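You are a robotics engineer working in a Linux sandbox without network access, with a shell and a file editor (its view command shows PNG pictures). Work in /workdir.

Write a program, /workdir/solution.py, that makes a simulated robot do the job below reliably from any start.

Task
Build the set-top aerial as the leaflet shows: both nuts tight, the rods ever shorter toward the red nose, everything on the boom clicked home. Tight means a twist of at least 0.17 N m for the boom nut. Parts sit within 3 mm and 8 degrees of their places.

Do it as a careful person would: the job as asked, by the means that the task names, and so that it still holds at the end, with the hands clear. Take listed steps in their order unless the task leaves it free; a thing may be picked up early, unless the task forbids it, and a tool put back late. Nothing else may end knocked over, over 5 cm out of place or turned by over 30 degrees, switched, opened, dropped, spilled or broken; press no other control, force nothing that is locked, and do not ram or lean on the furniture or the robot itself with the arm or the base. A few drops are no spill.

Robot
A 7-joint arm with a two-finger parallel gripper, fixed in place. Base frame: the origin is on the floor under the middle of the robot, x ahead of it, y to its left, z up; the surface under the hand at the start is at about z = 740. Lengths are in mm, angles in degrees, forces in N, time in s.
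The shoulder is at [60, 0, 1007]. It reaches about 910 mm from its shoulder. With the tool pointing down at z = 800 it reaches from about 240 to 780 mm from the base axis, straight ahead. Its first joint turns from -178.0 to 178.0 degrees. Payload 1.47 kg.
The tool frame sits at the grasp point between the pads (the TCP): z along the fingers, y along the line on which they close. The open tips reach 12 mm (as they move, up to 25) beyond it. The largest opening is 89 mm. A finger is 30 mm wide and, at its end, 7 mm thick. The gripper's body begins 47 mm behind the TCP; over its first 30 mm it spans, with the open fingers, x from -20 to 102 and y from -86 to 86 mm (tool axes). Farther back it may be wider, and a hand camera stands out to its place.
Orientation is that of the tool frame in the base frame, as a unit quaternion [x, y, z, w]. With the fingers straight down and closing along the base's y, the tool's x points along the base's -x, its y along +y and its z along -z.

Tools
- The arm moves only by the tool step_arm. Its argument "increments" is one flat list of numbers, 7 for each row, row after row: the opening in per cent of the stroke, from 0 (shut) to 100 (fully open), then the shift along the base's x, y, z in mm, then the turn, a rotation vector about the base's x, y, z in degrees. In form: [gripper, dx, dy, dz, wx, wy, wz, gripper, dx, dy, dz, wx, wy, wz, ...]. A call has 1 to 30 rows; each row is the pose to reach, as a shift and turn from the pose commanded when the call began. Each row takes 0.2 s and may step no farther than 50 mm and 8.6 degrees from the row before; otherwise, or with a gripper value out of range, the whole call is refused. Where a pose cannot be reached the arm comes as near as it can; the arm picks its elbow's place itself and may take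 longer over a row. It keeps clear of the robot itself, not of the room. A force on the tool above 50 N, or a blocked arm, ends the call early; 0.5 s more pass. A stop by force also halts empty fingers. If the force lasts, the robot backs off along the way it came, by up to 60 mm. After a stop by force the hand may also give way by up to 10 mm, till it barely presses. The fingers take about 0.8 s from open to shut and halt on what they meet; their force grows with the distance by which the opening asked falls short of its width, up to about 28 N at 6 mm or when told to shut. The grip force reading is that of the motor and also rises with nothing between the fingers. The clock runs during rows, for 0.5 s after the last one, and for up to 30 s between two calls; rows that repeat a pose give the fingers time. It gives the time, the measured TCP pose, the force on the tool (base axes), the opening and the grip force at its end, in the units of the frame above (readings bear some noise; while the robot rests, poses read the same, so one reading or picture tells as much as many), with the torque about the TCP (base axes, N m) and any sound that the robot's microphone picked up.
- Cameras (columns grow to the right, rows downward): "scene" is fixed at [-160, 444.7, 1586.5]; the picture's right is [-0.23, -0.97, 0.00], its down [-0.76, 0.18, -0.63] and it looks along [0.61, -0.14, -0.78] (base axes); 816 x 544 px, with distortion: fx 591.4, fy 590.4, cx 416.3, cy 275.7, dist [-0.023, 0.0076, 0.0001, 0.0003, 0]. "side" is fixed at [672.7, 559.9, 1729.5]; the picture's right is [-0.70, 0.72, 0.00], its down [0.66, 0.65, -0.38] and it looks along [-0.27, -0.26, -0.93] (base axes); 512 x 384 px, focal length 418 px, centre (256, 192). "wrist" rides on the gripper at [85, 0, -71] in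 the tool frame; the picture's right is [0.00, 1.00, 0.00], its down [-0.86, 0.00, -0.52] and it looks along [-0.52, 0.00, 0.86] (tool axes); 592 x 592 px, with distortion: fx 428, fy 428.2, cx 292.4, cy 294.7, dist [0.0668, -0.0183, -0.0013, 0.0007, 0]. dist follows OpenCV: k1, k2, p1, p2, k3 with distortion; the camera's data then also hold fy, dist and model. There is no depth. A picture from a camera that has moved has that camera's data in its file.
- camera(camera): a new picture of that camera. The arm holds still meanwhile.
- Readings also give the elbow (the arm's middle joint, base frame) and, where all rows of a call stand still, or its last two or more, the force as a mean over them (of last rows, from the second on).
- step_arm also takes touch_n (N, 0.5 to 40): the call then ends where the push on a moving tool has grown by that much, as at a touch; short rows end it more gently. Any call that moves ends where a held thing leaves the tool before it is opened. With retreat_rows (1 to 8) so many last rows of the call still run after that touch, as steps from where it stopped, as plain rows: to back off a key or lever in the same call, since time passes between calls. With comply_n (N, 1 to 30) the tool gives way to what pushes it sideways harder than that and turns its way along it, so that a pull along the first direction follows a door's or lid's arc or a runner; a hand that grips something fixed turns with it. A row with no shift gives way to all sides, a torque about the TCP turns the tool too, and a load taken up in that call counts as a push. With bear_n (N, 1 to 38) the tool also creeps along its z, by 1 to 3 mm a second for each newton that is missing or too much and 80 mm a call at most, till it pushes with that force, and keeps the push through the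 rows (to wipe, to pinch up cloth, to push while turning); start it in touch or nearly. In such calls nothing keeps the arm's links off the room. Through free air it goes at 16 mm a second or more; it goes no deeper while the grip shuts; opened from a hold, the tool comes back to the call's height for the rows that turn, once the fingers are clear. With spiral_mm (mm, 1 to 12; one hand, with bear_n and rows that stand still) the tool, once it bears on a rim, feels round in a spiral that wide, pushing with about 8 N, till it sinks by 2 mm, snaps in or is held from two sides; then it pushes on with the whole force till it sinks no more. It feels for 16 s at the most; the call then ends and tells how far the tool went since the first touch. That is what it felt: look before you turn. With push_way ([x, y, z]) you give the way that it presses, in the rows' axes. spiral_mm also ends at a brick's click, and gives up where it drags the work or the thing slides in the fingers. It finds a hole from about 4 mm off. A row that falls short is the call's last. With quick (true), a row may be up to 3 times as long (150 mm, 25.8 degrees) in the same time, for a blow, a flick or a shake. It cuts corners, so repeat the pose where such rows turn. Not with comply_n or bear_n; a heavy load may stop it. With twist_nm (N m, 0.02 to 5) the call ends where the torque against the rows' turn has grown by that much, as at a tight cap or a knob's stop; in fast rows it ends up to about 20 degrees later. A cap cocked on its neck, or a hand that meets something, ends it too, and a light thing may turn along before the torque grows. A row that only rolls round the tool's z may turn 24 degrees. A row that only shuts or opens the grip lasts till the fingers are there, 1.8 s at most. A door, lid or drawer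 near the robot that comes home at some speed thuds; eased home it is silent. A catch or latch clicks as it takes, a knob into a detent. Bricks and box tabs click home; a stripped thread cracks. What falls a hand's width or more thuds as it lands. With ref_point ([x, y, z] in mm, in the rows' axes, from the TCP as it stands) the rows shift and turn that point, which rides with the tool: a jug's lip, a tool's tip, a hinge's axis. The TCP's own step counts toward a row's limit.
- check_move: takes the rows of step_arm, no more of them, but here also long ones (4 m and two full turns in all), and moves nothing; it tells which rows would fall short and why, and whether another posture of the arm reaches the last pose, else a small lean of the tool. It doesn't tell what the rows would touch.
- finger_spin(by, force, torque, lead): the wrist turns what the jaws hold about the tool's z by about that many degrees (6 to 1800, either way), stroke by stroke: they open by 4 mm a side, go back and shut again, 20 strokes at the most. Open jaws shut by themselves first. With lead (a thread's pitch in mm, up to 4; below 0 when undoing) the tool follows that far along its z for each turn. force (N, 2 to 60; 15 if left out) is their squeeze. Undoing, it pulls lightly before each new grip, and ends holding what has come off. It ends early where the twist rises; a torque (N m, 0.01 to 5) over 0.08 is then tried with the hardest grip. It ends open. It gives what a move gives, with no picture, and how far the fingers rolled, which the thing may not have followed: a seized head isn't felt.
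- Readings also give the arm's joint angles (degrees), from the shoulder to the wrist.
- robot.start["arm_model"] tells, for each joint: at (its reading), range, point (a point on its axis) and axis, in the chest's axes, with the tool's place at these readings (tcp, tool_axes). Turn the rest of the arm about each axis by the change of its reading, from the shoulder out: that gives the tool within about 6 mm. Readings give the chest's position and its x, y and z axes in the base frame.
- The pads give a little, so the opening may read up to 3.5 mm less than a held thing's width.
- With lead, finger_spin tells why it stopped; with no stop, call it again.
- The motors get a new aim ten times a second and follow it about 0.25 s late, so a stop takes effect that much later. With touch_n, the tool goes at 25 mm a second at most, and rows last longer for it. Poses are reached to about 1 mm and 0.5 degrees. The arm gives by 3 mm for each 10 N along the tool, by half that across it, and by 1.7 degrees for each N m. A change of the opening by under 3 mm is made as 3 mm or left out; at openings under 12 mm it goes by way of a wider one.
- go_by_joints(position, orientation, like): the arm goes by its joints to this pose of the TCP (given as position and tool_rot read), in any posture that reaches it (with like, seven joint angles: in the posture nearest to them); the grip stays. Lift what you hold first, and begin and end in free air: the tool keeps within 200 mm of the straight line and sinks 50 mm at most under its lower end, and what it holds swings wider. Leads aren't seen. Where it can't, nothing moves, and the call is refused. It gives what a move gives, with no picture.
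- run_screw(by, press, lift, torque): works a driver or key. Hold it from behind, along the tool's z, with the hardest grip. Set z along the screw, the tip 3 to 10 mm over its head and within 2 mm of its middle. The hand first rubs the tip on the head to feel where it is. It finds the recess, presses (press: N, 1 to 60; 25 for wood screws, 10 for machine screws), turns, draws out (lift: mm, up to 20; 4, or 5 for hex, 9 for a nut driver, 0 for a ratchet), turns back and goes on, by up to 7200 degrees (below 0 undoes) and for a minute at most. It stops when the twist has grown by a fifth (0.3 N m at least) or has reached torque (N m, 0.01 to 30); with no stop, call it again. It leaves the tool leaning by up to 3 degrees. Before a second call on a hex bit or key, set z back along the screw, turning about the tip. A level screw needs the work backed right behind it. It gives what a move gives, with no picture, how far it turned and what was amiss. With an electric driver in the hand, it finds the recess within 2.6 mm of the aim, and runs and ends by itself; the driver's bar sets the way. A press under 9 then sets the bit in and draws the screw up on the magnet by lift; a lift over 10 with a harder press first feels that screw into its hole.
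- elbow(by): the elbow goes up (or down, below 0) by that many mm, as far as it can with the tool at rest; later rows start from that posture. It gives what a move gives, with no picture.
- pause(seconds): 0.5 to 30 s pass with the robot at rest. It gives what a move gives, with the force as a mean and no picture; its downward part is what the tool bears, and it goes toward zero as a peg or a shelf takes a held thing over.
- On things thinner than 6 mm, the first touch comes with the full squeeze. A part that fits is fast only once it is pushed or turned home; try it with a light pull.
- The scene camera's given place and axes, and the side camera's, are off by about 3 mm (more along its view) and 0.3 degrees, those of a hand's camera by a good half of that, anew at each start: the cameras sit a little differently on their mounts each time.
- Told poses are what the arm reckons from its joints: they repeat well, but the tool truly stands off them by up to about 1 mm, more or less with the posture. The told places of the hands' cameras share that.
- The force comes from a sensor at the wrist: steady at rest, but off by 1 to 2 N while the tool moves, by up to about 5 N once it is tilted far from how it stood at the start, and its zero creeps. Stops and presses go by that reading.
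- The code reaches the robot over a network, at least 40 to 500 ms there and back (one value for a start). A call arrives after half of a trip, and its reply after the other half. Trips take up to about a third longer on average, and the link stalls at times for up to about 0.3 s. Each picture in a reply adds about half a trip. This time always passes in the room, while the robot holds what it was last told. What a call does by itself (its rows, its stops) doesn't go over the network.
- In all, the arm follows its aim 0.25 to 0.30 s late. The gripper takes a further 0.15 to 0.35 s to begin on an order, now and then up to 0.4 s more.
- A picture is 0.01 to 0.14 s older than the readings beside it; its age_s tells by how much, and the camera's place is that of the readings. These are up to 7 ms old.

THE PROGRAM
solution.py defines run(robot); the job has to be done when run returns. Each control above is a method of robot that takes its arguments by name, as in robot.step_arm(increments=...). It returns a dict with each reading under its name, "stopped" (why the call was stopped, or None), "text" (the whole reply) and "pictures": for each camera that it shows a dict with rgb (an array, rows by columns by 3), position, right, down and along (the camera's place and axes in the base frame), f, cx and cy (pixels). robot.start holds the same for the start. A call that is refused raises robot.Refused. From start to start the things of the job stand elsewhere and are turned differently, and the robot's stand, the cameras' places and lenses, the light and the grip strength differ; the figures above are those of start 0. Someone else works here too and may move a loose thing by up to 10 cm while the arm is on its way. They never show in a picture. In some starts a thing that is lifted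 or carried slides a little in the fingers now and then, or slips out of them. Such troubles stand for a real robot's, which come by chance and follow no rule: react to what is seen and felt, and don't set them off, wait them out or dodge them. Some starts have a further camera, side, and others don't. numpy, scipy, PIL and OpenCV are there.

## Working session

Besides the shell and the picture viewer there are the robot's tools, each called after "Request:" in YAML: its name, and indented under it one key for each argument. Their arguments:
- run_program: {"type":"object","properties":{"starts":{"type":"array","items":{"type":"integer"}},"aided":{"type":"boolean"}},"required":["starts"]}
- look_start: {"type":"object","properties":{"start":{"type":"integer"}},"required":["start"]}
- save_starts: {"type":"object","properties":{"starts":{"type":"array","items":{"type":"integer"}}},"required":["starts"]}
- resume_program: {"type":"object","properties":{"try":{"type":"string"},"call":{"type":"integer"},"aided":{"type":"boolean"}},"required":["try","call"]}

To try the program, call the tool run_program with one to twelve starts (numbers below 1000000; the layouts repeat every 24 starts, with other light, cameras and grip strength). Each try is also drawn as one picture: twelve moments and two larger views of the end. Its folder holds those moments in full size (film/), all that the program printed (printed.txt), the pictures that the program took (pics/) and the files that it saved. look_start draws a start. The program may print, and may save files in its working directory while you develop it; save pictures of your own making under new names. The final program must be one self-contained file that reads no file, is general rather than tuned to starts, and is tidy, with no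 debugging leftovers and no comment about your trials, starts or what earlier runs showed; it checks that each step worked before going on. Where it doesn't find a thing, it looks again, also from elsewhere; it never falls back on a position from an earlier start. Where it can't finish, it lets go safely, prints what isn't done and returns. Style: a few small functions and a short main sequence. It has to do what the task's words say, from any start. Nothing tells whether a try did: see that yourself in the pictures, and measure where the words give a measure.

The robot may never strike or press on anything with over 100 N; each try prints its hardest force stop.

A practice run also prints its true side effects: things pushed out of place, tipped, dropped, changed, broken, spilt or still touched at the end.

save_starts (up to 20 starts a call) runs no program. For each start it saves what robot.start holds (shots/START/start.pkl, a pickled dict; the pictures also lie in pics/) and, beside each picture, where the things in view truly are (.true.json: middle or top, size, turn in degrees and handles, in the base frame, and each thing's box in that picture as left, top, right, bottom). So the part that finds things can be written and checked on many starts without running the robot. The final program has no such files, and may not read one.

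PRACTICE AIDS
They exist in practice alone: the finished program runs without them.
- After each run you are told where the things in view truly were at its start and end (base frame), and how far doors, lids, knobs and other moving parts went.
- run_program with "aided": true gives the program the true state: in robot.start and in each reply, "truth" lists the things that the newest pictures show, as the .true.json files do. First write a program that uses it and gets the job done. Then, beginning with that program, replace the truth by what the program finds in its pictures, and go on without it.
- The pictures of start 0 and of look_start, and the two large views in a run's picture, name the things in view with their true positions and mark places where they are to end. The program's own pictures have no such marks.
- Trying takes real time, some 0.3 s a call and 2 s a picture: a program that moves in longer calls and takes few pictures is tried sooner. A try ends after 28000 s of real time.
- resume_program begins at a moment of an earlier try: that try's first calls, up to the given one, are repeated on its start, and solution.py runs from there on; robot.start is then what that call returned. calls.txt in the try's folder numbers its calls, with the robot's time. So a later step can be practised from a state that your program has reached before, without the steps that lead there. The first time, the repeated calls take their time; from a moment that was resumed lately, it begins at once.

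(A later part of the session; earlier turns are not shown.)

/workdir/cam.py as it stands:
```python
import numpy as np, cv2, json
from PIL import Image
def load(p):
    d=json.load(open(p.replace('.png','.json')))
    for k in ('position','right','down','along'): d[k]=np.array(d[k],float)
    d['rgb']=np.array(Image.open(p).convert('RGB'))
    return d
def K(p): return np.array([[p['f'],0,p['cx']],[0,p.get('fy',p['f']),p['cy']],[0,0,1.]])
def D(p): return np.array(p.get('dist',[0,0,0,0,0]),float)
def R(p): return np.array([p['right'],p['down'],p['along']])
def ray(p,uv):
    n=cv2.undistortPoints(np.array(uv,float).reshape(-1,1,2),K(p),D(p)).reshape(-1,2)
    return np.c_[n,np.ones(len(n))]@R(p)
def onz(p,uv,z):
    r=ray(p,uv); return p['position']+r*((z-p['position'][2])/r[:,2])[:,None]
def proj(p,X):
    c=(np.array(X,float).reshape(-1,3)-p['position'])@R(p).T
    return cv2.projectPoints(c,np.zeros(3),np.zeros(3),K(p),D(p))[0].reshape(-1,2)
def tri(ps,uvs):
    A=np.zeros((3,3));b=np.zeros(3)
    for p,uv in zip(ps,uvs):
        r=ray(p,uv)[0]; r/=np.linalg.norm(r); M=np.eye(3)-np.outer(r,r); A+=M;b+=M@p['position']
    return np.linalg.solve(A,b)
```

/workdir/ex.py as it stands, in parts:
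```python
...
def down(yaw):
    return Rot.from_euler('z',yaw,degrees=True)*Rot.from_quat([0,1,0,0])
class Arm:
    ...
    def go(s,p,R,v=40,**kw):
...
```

Request:
run_program:
  starts: [0]

```text
start 0: the program ran to its end; ended at 92 s after 86 calls; force stops 0; side effects: none; picture: runs/004_start0/film.png
truly, at the start (base frame, mm): aerial boom middle [358.0, 274.0, 763.0], turned -45.0 degrees; boom pillar middle [261.0, 426.0, 768.0], turned 43.0 degrees; boom pillar middle [325.0, 404.0, 768.0], turned 44.0 degrees; boom nut middle [642.0, 366.0, 754.0], turned -160.0 degrees; boom nut middle [438.0, 264.0, 754.0], turned -132.0 degrees; aerial rod middle [647.0, 209.0, 760.0], turned -45.0 degrees; aerial rod middle [306.0, 549.0, 760.0], turned -45.0 degrees; aerial rod middle [701.0, 155.0, 760.0], turned -45.0 degrees; aerial rod middle [252.0, 603.0, 760.0], turned -45.0 degrees; aerial rod middle [594.0, 242.0, 757.0], turned -57.0 degrees; aerial rod middle [226.0, 630.0, 760.0], turned -45.0 degrees; aerial rod middle [279.0, 576.0, 760.0], turned -45.0 degrees; aerial rod middle [674.0, 182.0, 760.0], turned -45.0 degrees; twin-rod reflector middle [506.0, 499.0, 779.0], turned 45.0 degrees; terminal box middle [307.0, 493.0, 760.0], turned -138.0 degrees; terminal box lid middle [433.0, 317.0, 755.0], turned -45.0 degrees
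truly, at the end (base frame, mm): aerial boom middle [358.0, 274.0, 763.0], turned -45.0 degrees; boom pillar middle [261.0, 426.0, 768.0], turned 43.0 degrees; boom pillar middle [325.0, 403.0, 768.0], turned 44.0 degrees; boom nut middle [642.0, 366.0, 754.0], turned -160.0 degrees; boom nut middle [438.0, 263.0, 754.0], turned -132.0 degrees; aerial rod middle [647.0, 208.0, 760.0], turned -45.0 degrees; aerial rod middle [307.0, 549.0, 760.0], turned -45.0 degrees; aerial rod middle [701.0, 155.0, 760.0], turned -45.0 degrees; aerial rod middle [253.0, 603.0, 760.0], turned -45.0 degrees; aerial rod middle [594.0, 242.0, 757.0], turned -57.0 degrees; aerial rod middle [226.0, 630.0, 760.0], turned -45.0 degrees; aerial rod middle [280.0, 576.0, 760.0], turned -45.0 degrees; aerial rod middle [674.0, 181.0, 760.0], turned -45.0 degrees; twin-rod reflector middle [506.0, 498.0, 779.0], turned 45.0 degrees; terminal box middle [308.0, 493.0, 760.0], turned -138.0 degrees; terminal box lid middle [433.0, 317.0, 755.0], turned -45.0 degrees
10.0, -270.0]
clock: 79.9 | position: [406.7, 466.6, 879.4] | tool_rot: [0.917, -0.384, -0.099, -0.041] | force: [-0.2, 0.5, -0.5] | wrist_torque: [-0.06, -0.03, 0.01] | finger_gap: 88.8 | finger_force: 0.0 | joint angles: [64.6, 26.6, -18.1, 98.1, 24.1, 58.0, 80.7] | joints allow a turn about the tool's z of: [100.0, -270.0]
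clock: 80.9 | position: [407.9, 468.3, 877.1] | tool_rot: [0.919, -0.38, -0.096, -0.042] | force: [-0.1, 0.1, -0.3] | wrist_torque: [-0.02, -0.01, 0.0] | finger_gap: 88.8 | finger_force: 0.1 | joint angles: [64.6, 27.1, -17.9, 97.7, 23.8, 57.7, 80.3] | joints allow a turn about the tool's z of: [100.0, -270.0]
clock: 82.1 | position: [408.0, 467.8, 950.7] | tool_rot: [0.924, -0.382, -0.001, 0.001] | force: [0.2, -0.3, -0.2] | wrist_torque: [0.03, 0.03, -0.01] | finger_gap: 88.8 | finger_force: 0.0 | joint angles: [72.6, 24.3, -23.9, 89.7, 10.5, 68.2, 91.6] | joints allow a turn about the tool's z of: [90.0, -280.0]
clock: 85.1 | position: [407.7, 468.6, 950.0] | tool_rot: [0.924, 0.383, 0.002, 0.0] | force: [-0.3, 0.2, -0.3] | wrist_torque: [-0.03, -0.05, 0.0] | finger_gap: 88.8 | finger_force: 0.1 | joint angles: [60.5, 22.8, -8.6, 90.1, 3.5, 67.1, 6.2] | joints allow a turn about the tool's z of: [180.0, -190.0]
clock: 87.9 | position: [332.7, 249.1, 1085.0] | tool_rot: [0.89, 0.37, 0.247, -0.103] | force: [0.5, 0.4, -0.9] | wrist_torque: [-0.01, 0.02, 0.0] | finger_gap: 88.8 | finger_force: 0.1 | joint angles: [56.5, -46.9, -11.5, 146.9, -11.9, 48.7, 6.5] | joints allow a turn about the tool's z of: [210.0, -220.0]
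clock: 89.5 | position: [332.7, 249.2, 1084.9] | tool_rot: [0.891, 0.367, 0.247, -0.102] | force: [0.4, 0.3, -1.2] | wrist_torque: [0.02, -0.01, 0.01] | finger_gap: 88.8 | finger_force: 0.0 | joint angles: [56.2, -46.8, -11.2, 146.9, -11.9, 48.7, 7.1] | joints allow a turn about the tool's z of: [210.0, -220.0]
clock: 91.2 | position: [424.5, 384.4, 995.7] | tool_rot: [0.892, 0.366, 0.246, -0.101] | force: [0.7, 0.6, -1.0] | wrist_torque: [-0.02, 0.02, -0.01] | finger_gap: 88.8 | finger_force: 0.0 | joint angles: [61.9, -7.7, -15.1, 132.8, -7.1, 24.0, 7.4] | joints allow a turn about the tool's z of: [170.0, -220.0]
clock: 92.0 | position: [424.5, 384.4, 995.7] | tool_rot: [0.89, 0.37, 0.245, -0.102] | force: [0.3, 0.6, -1.2] | wrist_torque: [-0.02, -0.03, -0.01] | finger_gap: 88.8 | finger_force: 0.1 | joint angles: [62.0, -7.7, -15.3, 132.8, -6.4, 23.9, 6.3] | joints allow a turn about the tool's z of: [170.0, -220.0]
```

```bash
cd /workdir; cat > mont.py <<'E'
import sys,glob
from PIL import Image, ImageDraw
import numpy as np
def mont(files,out,crop=None,size=400,cols=4,gamma=0.6,rot=0):
    W=Image.new('RGB',(size*cols,size*((len(files)+cols-1)//cols)))
    for i,f in enumerate(files):
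        a=Image.open(f).convert('RGB')
        if crop: a=a.crop(crop)
        a=a.resize((size,int(size*a.size[1]/a.size[0])),Image.LANCZOS).rotate(rot)
        a=Image.fromarray((255*(np.array(a)/255.)**gamma).astype('uint8'))
        ImageDraw.Draw(a).text((3,3),f.split('/')[-1],fill=(255,255,0))
        W.paste(a,((i%cols)*size,(i//cols)*size))
    W.save(out)
E
python3 -c "
from mont import *
f=sorted(glob.glob('runs/004_start0/pics/*wrist.png'))[1:]
print(len(f))
mont([f[i+8*j] for j in range(3) for i in range(4)],'v/a.png',(212,215,372,375),rot=180)
mont([f[i+8*j] for j in range(3) for i in range(4,8)],'v/b.png',(192,195,392,395),rot=180)
mont(f[-2:],'v/c.png',size=800,cols=2,gamma=.8)
"
```

```text
26
```

View /workdir/v/a.png

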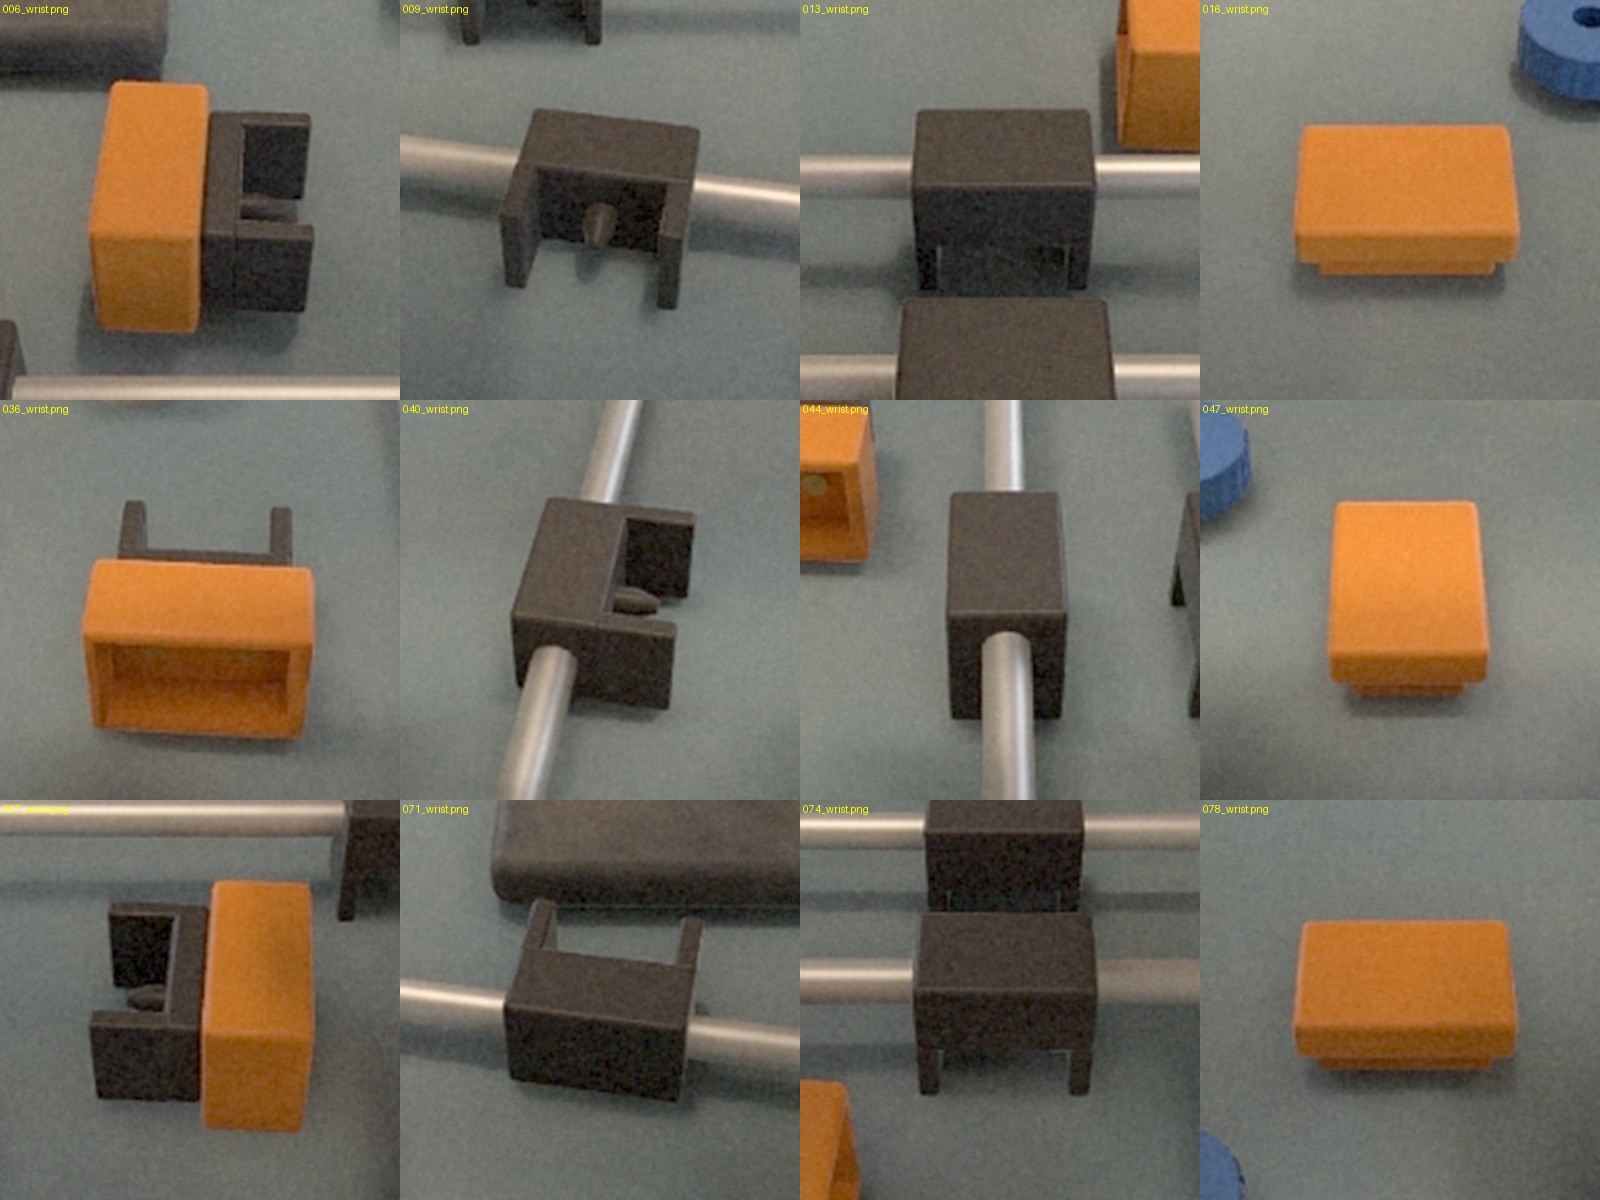

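View /workdir/v/b.png

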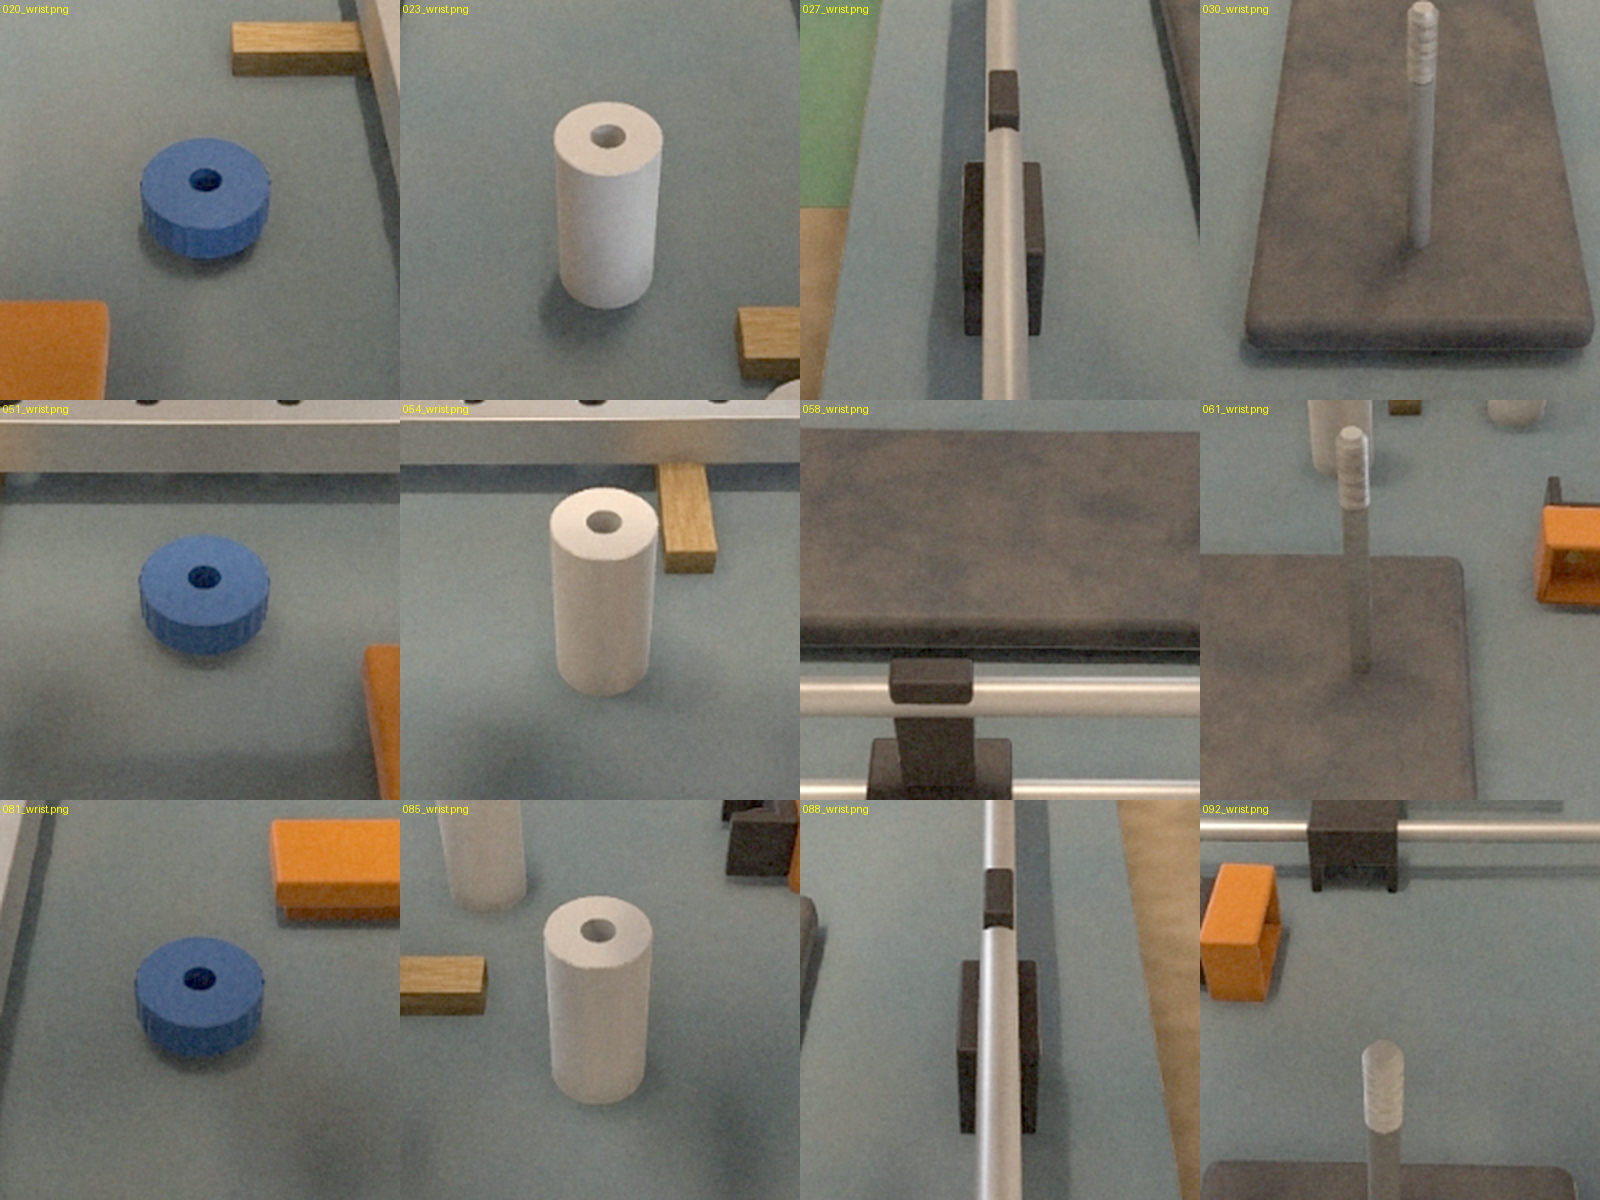

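View /workdir/v/c.png

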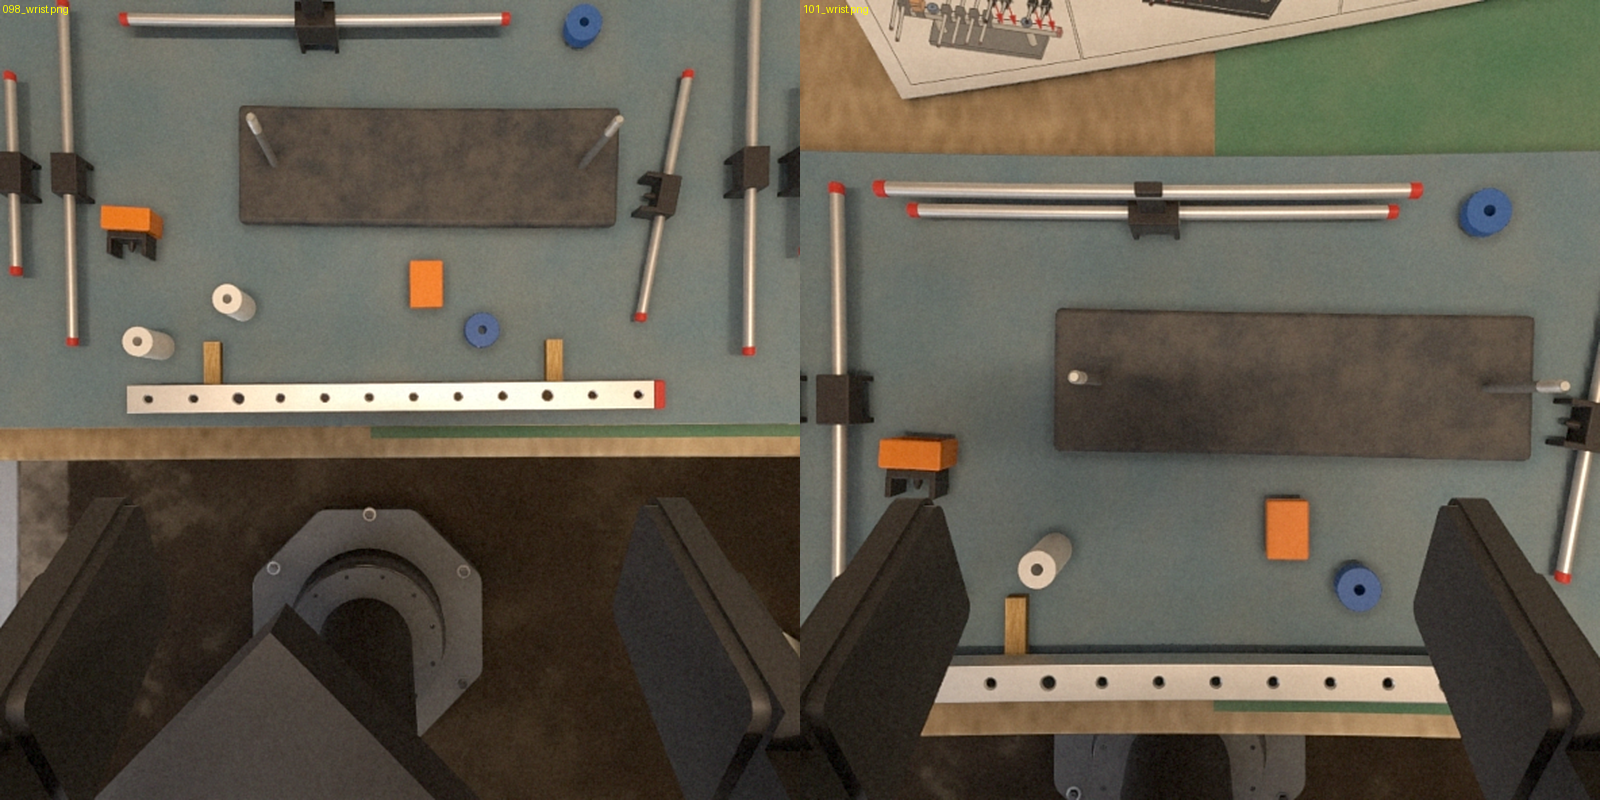

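```bash
cd /workdir; python3 -c "
import pickle
for s in range(24):
    d=pickle.load(open(f'shots/{s}/start.pkl','rb'));p=d['pictures']
    print(s,p['scene']['position'],p['scene']['along'],p['scene']['f'],'|',p['side']['position'],'|',p['wrist']['f'],p['wrist']['cx'],p['wrist']['cy'],p['wrist']['dist'][:2],p['wrist']['rgb'].shape,p['wrist']['rgb'].mean((0,1)).round())
"
```

```text
0 [-160.   444.7 1586.5] [ 0.6092 -0.141  -0.7804] 591.4 | [ 672.7  559.9 1729.5] | 428.0 292.4 294.7 [ 0.0668 -0.0183] (592, 592, 3) [97. 91. 75.]
1 [-247.9  547.  1476.8] [ 0.6886 -0.171  -0.7047] 613.2 | [ 322.2 -102.6 2072. ] | 428.0 292.4 294.7 [ 0.0668 -0.0183] (592, 592, 3) [71. 71. 62.]
2 [ 577.9 -243.4 1495.7] [-0.1174  0.7068 -0.6976] 682.3 | [ 447.  758. 1752.] | 428.0 292.4 294.7 [ 0.0668 -0.0183] (592, 592, 3) [75. 71. 60.]
3 [ 638.9 -219.  1664.4] [-0.2066  0.4939 -0.8446] 645.3 | [ 269.3   33.4 2181.3] | 428.0 292.4 294.7 [ 0.0668 -0.0183] (592, 592, 3) [80. 76. 62.]
4 [ 594.1 -377.3 1362.1] [-0.1407  0.8128 -0.5653] 673.9 | [ 144.6  453.  1751.1] | 428.0 292.4 294.7 [ 0.0668 -0.0183] (592, 592, 3) [73. 76. 70.]
5 [ 598.9 -204.2 1578.1] [-0.1244  0.581  -0.8043] 660.3 | [ 227.   347.9 1798.8] | 428.0 292.4 294.7 [ 0.0668 -0.0183] (592, 592, 3) [72. 63. 53.]
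6 [ 513.9 -306.4 1529.3] [-0.1773  0.6431 -0.745 ] 657.6 | [ 299.2  -74.9 2103.2] | 428.0 292.4 294.7 [ 0.0668 -0.0183] (592, 592, 3) [99. 94. 80.]
7 [-721.7  463.  1596.3] [ 0.825  -0.0306 -0.5643] 711.2 | [  59.1  393.9 1778.7] | 428.0 292.4 294.7 [ 0.0668 -0.0183] (592, 592, 3) [77. 74. 58.]
8 [-824.5  541.5 1534.8] [ 0.8574 -0.0446 -0.5126] 711.2 | [ 324.   717.3 2151.8] | 428.0 292.4 294.7 [ 0.0668 -0.0183] (592, 592, 3) [99. 96. 84.]
9 [-210.   877.8 1495.6] [ 0.5524 -0.4422 -0.7066] 525.7 | [  88.   375.4 1774.2] | 428.0 292.4 294.7 [ 0.0668 -0.0183] (592, 592, 3) [63. 61. 51.]
10 [-536.8  513.  1784.5] [ 0.7091 -0.0945 -0.6988] 711.2 | [ 181.1  285.1 1802.5] | 428.0 292.4 294.7 [ 0.0668 -0.0183] (592, 592, 3) [69. 65. 52.]
11 [-324.   457.8 1463.2] [ 0.719  -0.1733 -0.673 ] 580.7 | [ 177.1  277.1 1793.8] | 428.0 292.4 294.7 [ 0.0668 -0.0183] (592, 592, 3) [103. 109.  90.]
12 [-251.7  540.5 1634.8] [ 0.6025 -0.118  -0.7893] 616.7 | [ 318.9   41.8 1791.9] | 428.0 292.4 294.7 [ 0.0668 -0.0183] (592, 592, 3) [77. 78. 59.]
13 [ 664.9 -283.9 1362.3] [-0.3354  0.7139 -0.6147] 701.1 | [-1.2000e+00  4.8790e+02  1.7372e+03] | 428.0 292.4 294.7 [ 0.0668 -0.0183] (592, 592, 3) [67. 68. 57.]
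14 [-284.5  485.1 1561.2] [ 0.6672 -0.0604 -0.7424] 633.8 | [ -69.5  321.2 2104.7] | 428.0 292.4 294.7 [ 0.0668 -0.0183] (592, 592, 3) [80. 80. 66.]
15 [-723.7  699.3 1605.4] [ 0.7874 -0.2181 -0.5766] 711.2 | [ 105.1   84.1 1760.5] | 428.0 292.4 294.7 [ 0.0668 -0.0183] (592, 592, 3) [84. 87. 77.]
16 [ 465.6 -508.9 1392.5] [ 0.0399  0.81   -0.585 ] 647.0 | [ 539.7  -13.  1777.2] | 428.0 292.4 294.7 [ 0.0668 -0.0183] (592, 592, 3) [73. 68. 61.]
17 [ 637.4 -613.6 1656.5] [-0.1275  0.7616 -0.6354] 711.2 | [ 319.9  274.3 1801.5] | 428.0 292.4 294.7 [ 0.0668 -0.0183] (592, 592, 3) [126. 119. 104.]
18 [-266.   476.6 1567.1] [ 0.6649 -0.1218 -0.7369] 630.5 | [ 302.1  147.4 1799.4] | 428.0 292.4 294.7 [ 0.0668 -0.0183] (592, 592, 3) [79. 76. 59.]
19 [ 450.9 -360.3 1482.9] [ 0.0538  0.7472 -0.6624] 710.0 | [ 495.2  618.1 1787.6] | 428.0 292.4 294.7 [ 0.0668 -0.0183] (592, 592, 3) [67. 63. 54.]
20 [-161.2  672.1 1569.9] [ 0.5454 -0.3311 -0.77  ] 554.7 | [  15.3  196.4 2101.9] | 428.0 292.4 294.7 [ 0.0668 -0.0183] (592, 592, 3) [66. 63. 55.]
21 [-272.1  504.2 1516.8] [ 0.6599 -0.2254 -0.7167] 573.3 | [ 300.2  103.5 1793.7] | 428.0 292.4 294.7 [ 0.0668 -0.0183] (592, 592, 3) [82. 81. 64.]
22 [-348.8  601.1 1399.3] [ 0.7558 -0.2681 -0.5974] 598.4 | [ 360.    83.7 1819.2] | 428.0 292.4 294.7 [ 0.0668 -0.0183] (592, 592, 3) [68. 66. 50.]
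23 [-154.6  521.1 1563.2] [ 0.586  -0.2729 -0.763 ] 560.3 | [ 528.3  408.  1788.3] | 428.0 292.4 294.7 [ 0.0668 -0.0183] (592, 592, 3) [71. 70. 59.]
```

```bash
cd /workdir; cat > solution.py <<'E'
import sys; sys.path.insert(0,'/workdir')
from ex import *
def run(robot):
    a=Arm(robot)
    c=robot.start['pictures']['scene']
    print(robot.go_by_joints(position=[400,350,1000],orientation=list(down(-135).as_quat()),like=[45,0,0,100,0,80,0])['text'])
    a.r=robot.pause(seconds=.5); a.yaw=-135
    P=c['position']+c['along']*480+c['down']*90
    for g in (100,25):
      a.g=g
      for k,xax in enumerate([c['along'],c['right'],-c['along']]):
        z=c['down']; R=Rot.from_matrix(np.c_[xax,np.cross(z,xax),z])
        a.go(P,R); a.go(P,R); a.r=robot.pause(seconds=1)
        robot.camera(camera='scene');robot.camera(camera='wrist')
      R=Rot.from_matrix(np.c_[c['right'],np.cross(z,c['right']),z]); a.go(P,R)
    a.go([400,350,1000],down(-135))
    for g in (100,75,50,40,30,20,10,0):
        a.g=g
        a.go([560,330,800],down(-135)); a.r=robot.pause(seconds=1)
        robot.camera(camera='wrist')
        a.go([560,330,750],down(-135),v=3,touch_n=3)
        a.r=robot.pause(seconds=.5);print('TOUCH',g,a.r['finger_gap'],a.r['position'],a.r['force'])
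        a.go([560,330,800],down(-135))
E
```

```text
(no output)
```

Request:
run_program:
  starts: [22]

```text
start 22: the program ran to its end; ended at 109 s after 83 calls; force stops 0; side effects: none; picture: runs/005_start22/film.png
truly, at the start (base frame, mm): aerial boom middle [373.0, 230.0, 763.0], turned 133.0 degrees; boom pillar middle [341.0, 460.0, 768.0], turned 64.0 degrees; boom pillar middle [370.0, 307.0, 768.0], turned -170.0 degrees; boom nut middle [568.0, 113.0, 754.0], turned -166.0 degrees; boom nut middle [516.0, 163.0, 754.0], turned -45.0 degrees; aerial rod middle [647.0, 138.0, 760.0], turned -45.0 degrees; aerial rod middle [306.0, 479.0, 760.0], turned -45.0 degrees; aerial rod middle [701.0, 84.0, 760.0], turned -45.0 degrees; aerial rod middle [252.0, 533.0, 760.0], turned -45.0 degrees; aerial rod middle [636.0, 223.0, 757.0], turned 131.0 degrees; aerial rod middle [183.0, 587.0, 750.0], turned -159.0 degrees; aerial rod middle [279.0, 506.0, 760.0], turned -45.0 degrees; aerial rod middle [674.0, 111.0, 760.0], turned -45.0 degrees; twin-rod reflector middle [505.0, 428.0, 779.0], turned 45.0 degrees; terminal box middle [289.0, 229.0, 755.0], turned -135.0 degrees; terminal box lid middle [433.0, 246.0, 755.0], turned -45.0 degrees
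truly, at the end (base frame, mm): aerial boom middle [373.0, 230.0, 763.0], turned 133.0 degrees; boom pillar middle [341.0, 460.0, 768.0], turned 64.0 degrees; boom pillar middle [370.0, 307.0, 768.0], turned -170.0 degrees; boom nut middle [568.0, 113.0, 754.0], turned -166.0 degrees; boom nut middle [516.0, 163.0, 754.0], turned -45.0 degrees; aerial rod middle [647.0, 138.0, 760.0], turned -45.0 degrees; aerial rod middle [306.0, 479.0, 760.0], turned -45.0 degrees; aerial rod middle [701.0, 84.0, 760.0], turned -45.0 degrees; aerial rod middle [252.0, 533.0, 760.0], turned -45.0 degrees; aerial rod middle [636.0, 223.0, 757.0], turned 131.0 degrees; aerial rod middle [183.0, 587.0, 750.0], turned -159.0 degrees; aerial rod middle [279.0, 506.0, 760.0], turned -45.0 degrees; aerial rod middle [674.0, 111.0, 760.0], turned -45.0 degrees; twin-rod reflector middle [505.0, 428.0, 779.0], turned 45.0 degrees; terminal box middle [289.0, 229.0, 755.0], turned -135.0 degrees; terminal box lid middle [433.0, 246.0, 755.0], turned -45.0 degrees
, 0.001] | force: [-0.2, 0.1, 0.3] | wrist_torque: [-0.02, -0.04, 0.0] | finger_gap: 17.9 | finger_force: 0.0 | joint angles: [-5.5, 49.0, 50.6, 93.1, -43.1, 58.9, 13.7] | joints allow a turn about the tool's z of: [220.0, -200.0]
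clock: 94.7 | position: [560.0, 329.7, 799.5] | tool_rot: [0.924, 0.383, -0.003, 0.002] | force: [-0.2, 0.3, 0.4] | wrist_torque: [-0.04, -0.03, 0.0] | finger_gap: 9.6 | finger_force: 0.0 | joint angles: [-5.2, 49.4, 50.5, 92.3, -42.8, 59.8, 13.3] | joints allow a turn about the tool's z of: [210.0, -200.0]
clock: 99.4 | position: [560.2, 329.8, 773.1] | tool_rot: [0.924, 0.383, -0.002, -0.002] | force: [-0.5, 0.0, 0.6] | wrist_torque: [-0.03, -0.02, 0.0] | finger_gap: 9.6 | finger_force: 0.0 | joint angles: [-4.3, 51.5, 48.5, 92.9, -44.2, 56.7, 14.0] | joints allow a turn about the tool's z of: [220.0, -200.0] | stopped in row 11: the force on the tool changed by as much as was asked; the commanded pose now lies on the row's line, as far along as the tool got
TOUCH 10 9.6 [560.3, 329.9, 773.1] [-0.4, -0.2, 0.4]
clock: 101.4 | position: [559.6, 330.1, 799.8] | tool_rot: [0.924, 0.383, 0.002, 0.001] | force: [-0.2, 0.0, 0.0] | wrist_torque: [0.01, -0.02, 0.02] | finger_gap: 9.6 | finger_force: 0.1 | joint angles: [-5.0, 48.6, 49.9, 93.2, -42.4, 58.6, 13.4] | joints allow a turn about the tool's z of: [220.0, -200.0]
clock: 102.7 | position: [559.8, 330.4, 800.2] | tool_rot: [0.924, 0.383, 0.002, 0.001] | force: [-0.3, 0.4, 0.3] | wrist_torque: [-0.05, -0.03, 0.01] | finger_gap: 0.0 | finger_force: 22.0 | joint angles: [-5.0, 48.6, 49.9, 93.1, -42.4, 58.6, 13.4] | joints allow a turn about the tool's z of: [210.0, -200.0]
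clock: 107.4 | position: [560.4, 329.6, 772.6] | tool_rot: [0.924, 0.383, -0.002, -0.002] | force: [-0.6, -0.3, 0.8] | wrist_torque: [-0.01, -0.02, 0.0] | finger_gap: 0.0 | finger_force: 22.9 | joint angles: [-3.9, 51.2, 47.7, 93.0, -43.6, 56.2, 13.7] | joints allow a turn about the tool's z of: [220.0, -200.0] | stopped in row 12: the force on the tool changed by as much as was asked; the commanded pose now lies on the row's line, as far along as the tool got
TOUCH 0 0.0 [560.5, 329.7, 772.6] [-0.2, 0.0, 0.3]
clock: 109.4 | position: [559.3, 329.8, 799.8] | tool_rot: [0.924, 0.382, 0.001, 0.002] | force: [0.0, -0.2, 0.4] | wrist_torque: [0.02, -0.01, 0.0] | finger_gap: 0.0 | finger_force: 22.8 | joint angles: [-4.6, 48.2, 49.1, 93.2, -41.7, 58.5, 13.1] | joints allow a turn about the tool's z of: [210.0, -200.0]
```

```bash
cd /workdir; grep TOUCH runs/005_start22/printed.txt; grep -c "out of reach" runs/005_start22/printed.txt; python3 -c "
from mont import *
f=sorted(glob.glob('runs/005_start22/pics/*scene.png'))[1:]
print(f)
mont(f,'v/a.png',(200,0,620,420),size=560,cols=3)
f=sorted(glob.glob('runs/005_start22/pics/*wrist.png'))[7:]
mont([f[i] for i in (0,2,4,5,6,7)],'v/b.png',size=500,cols=3)
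"
```

```text
TOUCH 100 88.9 [560.0, 330.0, 760.2] [-0.1, 0.0, 0.4]
TOUCH 75 66.8 [560.1, 329.9, 767.4] [-0.4, 0.1, 0.6]
TOUCH 50 44.7 [560.2, 330.0, 771.7] [-0.1, 0.0, 0.4]
TOUCH 40 35.9 [559.9, 329.5, 772.5] [-0.3, 0.2, 0.3]
TOUCH 30 26.8 [559.3, 330.4, 773.3] [-0.1, 0.0, 0.4]
TOUCH 20 17.9 [559.9, 329.7, 773.2] [-0.3, 0.1, 0.6]
TOUCH 10 9.6 [560.3, 329.9, 773.1] [-0.4, -0.2, 0.4]
TOUCH 0 0.0 [560.5, 329.7, 772.6] [-0.2, 0.0, 0.3]
4
['runs/005_start22/pics/007_scene.png', 'runs/005_start22/pics/013_scene.png', 'runs/005_start22/pics/018_scene.png', 'runs/005_start22/pics/025_scene.png', 'runs/005_start22/pics/031_scene.png', 'runs/005_start22/pics/036_scene.png']
```

View /workdir/v/a.png

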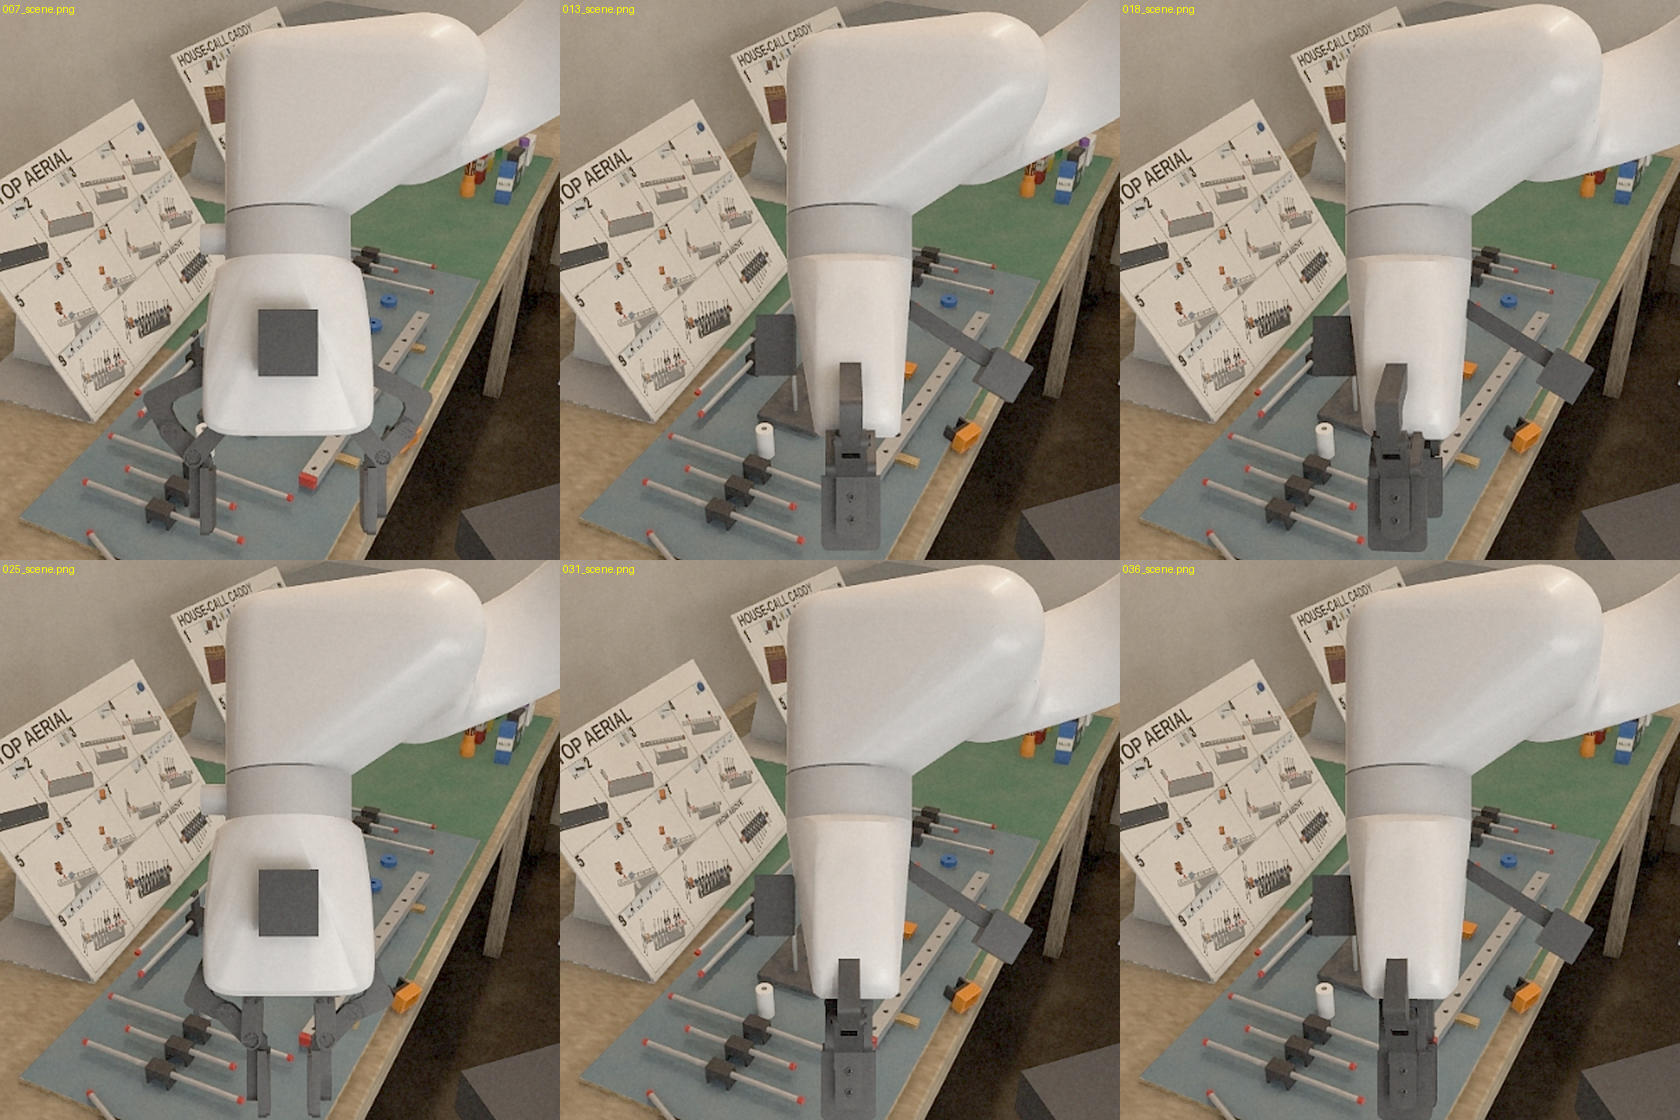

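View /workdir/v/b.png

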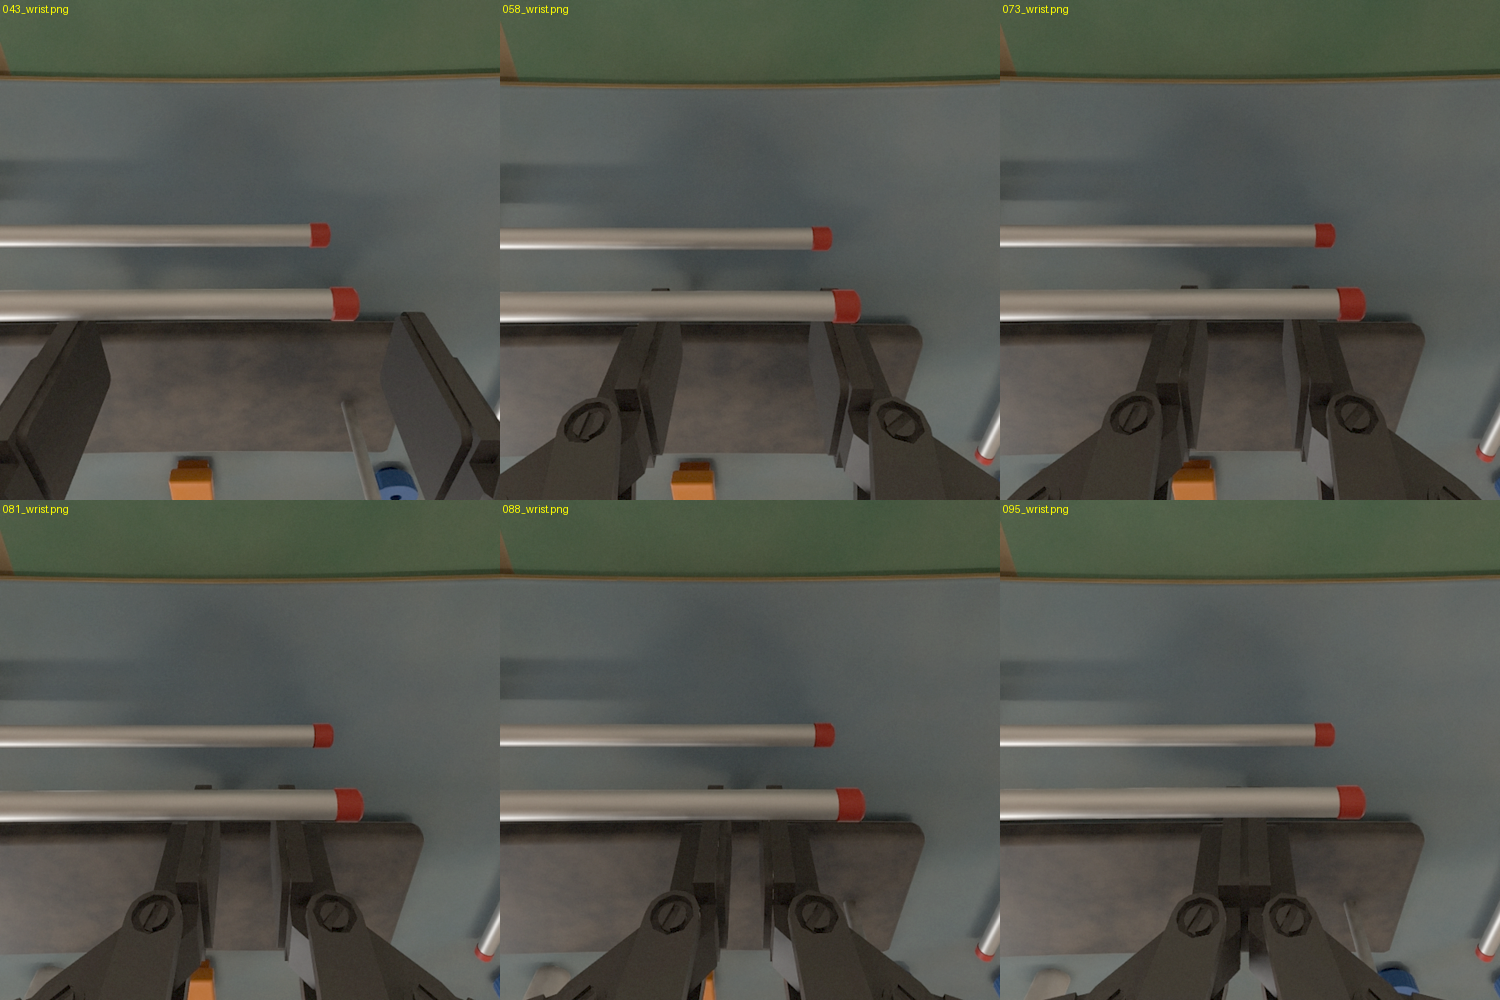

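```bash
cd /workdir; cat > h.py <<'E'
from cam import *
from scipy.spatial.transform import Rotation as Rot
out=[]
for name,k in (('025','y'),('031','x')):
    c=load(f'runs/005_start22/pics/{name}_scene.png')
    w=load(f'runs/005_start22/pics/{int(name)+1:03d}_wrist.png')
    Rc=np.array([[0,1,0],[-.8565,0,-.5161],[-.5161,0,.8565]])
    Rt=R(w).T@Rc; p=w['position']-Rt@[85,0,-71]
    s=3
    a,z=np.meshgrid(np.arange(-110,130,1/s),np.arange(-290,40,1/s))
    L=np.stack([a*(k=='x'),a*(k=='y'),z],-1).reshape(-1,3)
    uv=proj(c,L@Rt.T+p).reshape(*a.shape,2).astype('float32')
    im=cv2.remap(c['rgb'],uv[...,0],uv[...,1],cv2.INTER_CUBIC)
    im=(255*(im/255.)**.6).astype('uint8')
    for v in range(-100,130,20):
        cv2.line(im,((v+110)*s,0),((v+110)*s,2000),(0,255,255),1); cv2.putText(im,str(v),((v+110)*s,12),0,.4,(255,0,0))
    for v in range(-280,40,20):
        cv2.line(im,(0,(v+290)*s),(2000,(v+290)*s),(0,255,255),1); cv2.putText(im,str(v),(0,(v+290)*s),0,.4,(255,0,0))
    out.append(im)
Image.fromarray(np.hstack(out)).save('v/a.png')
E
python3 h.py
```

```text
(no output)
```

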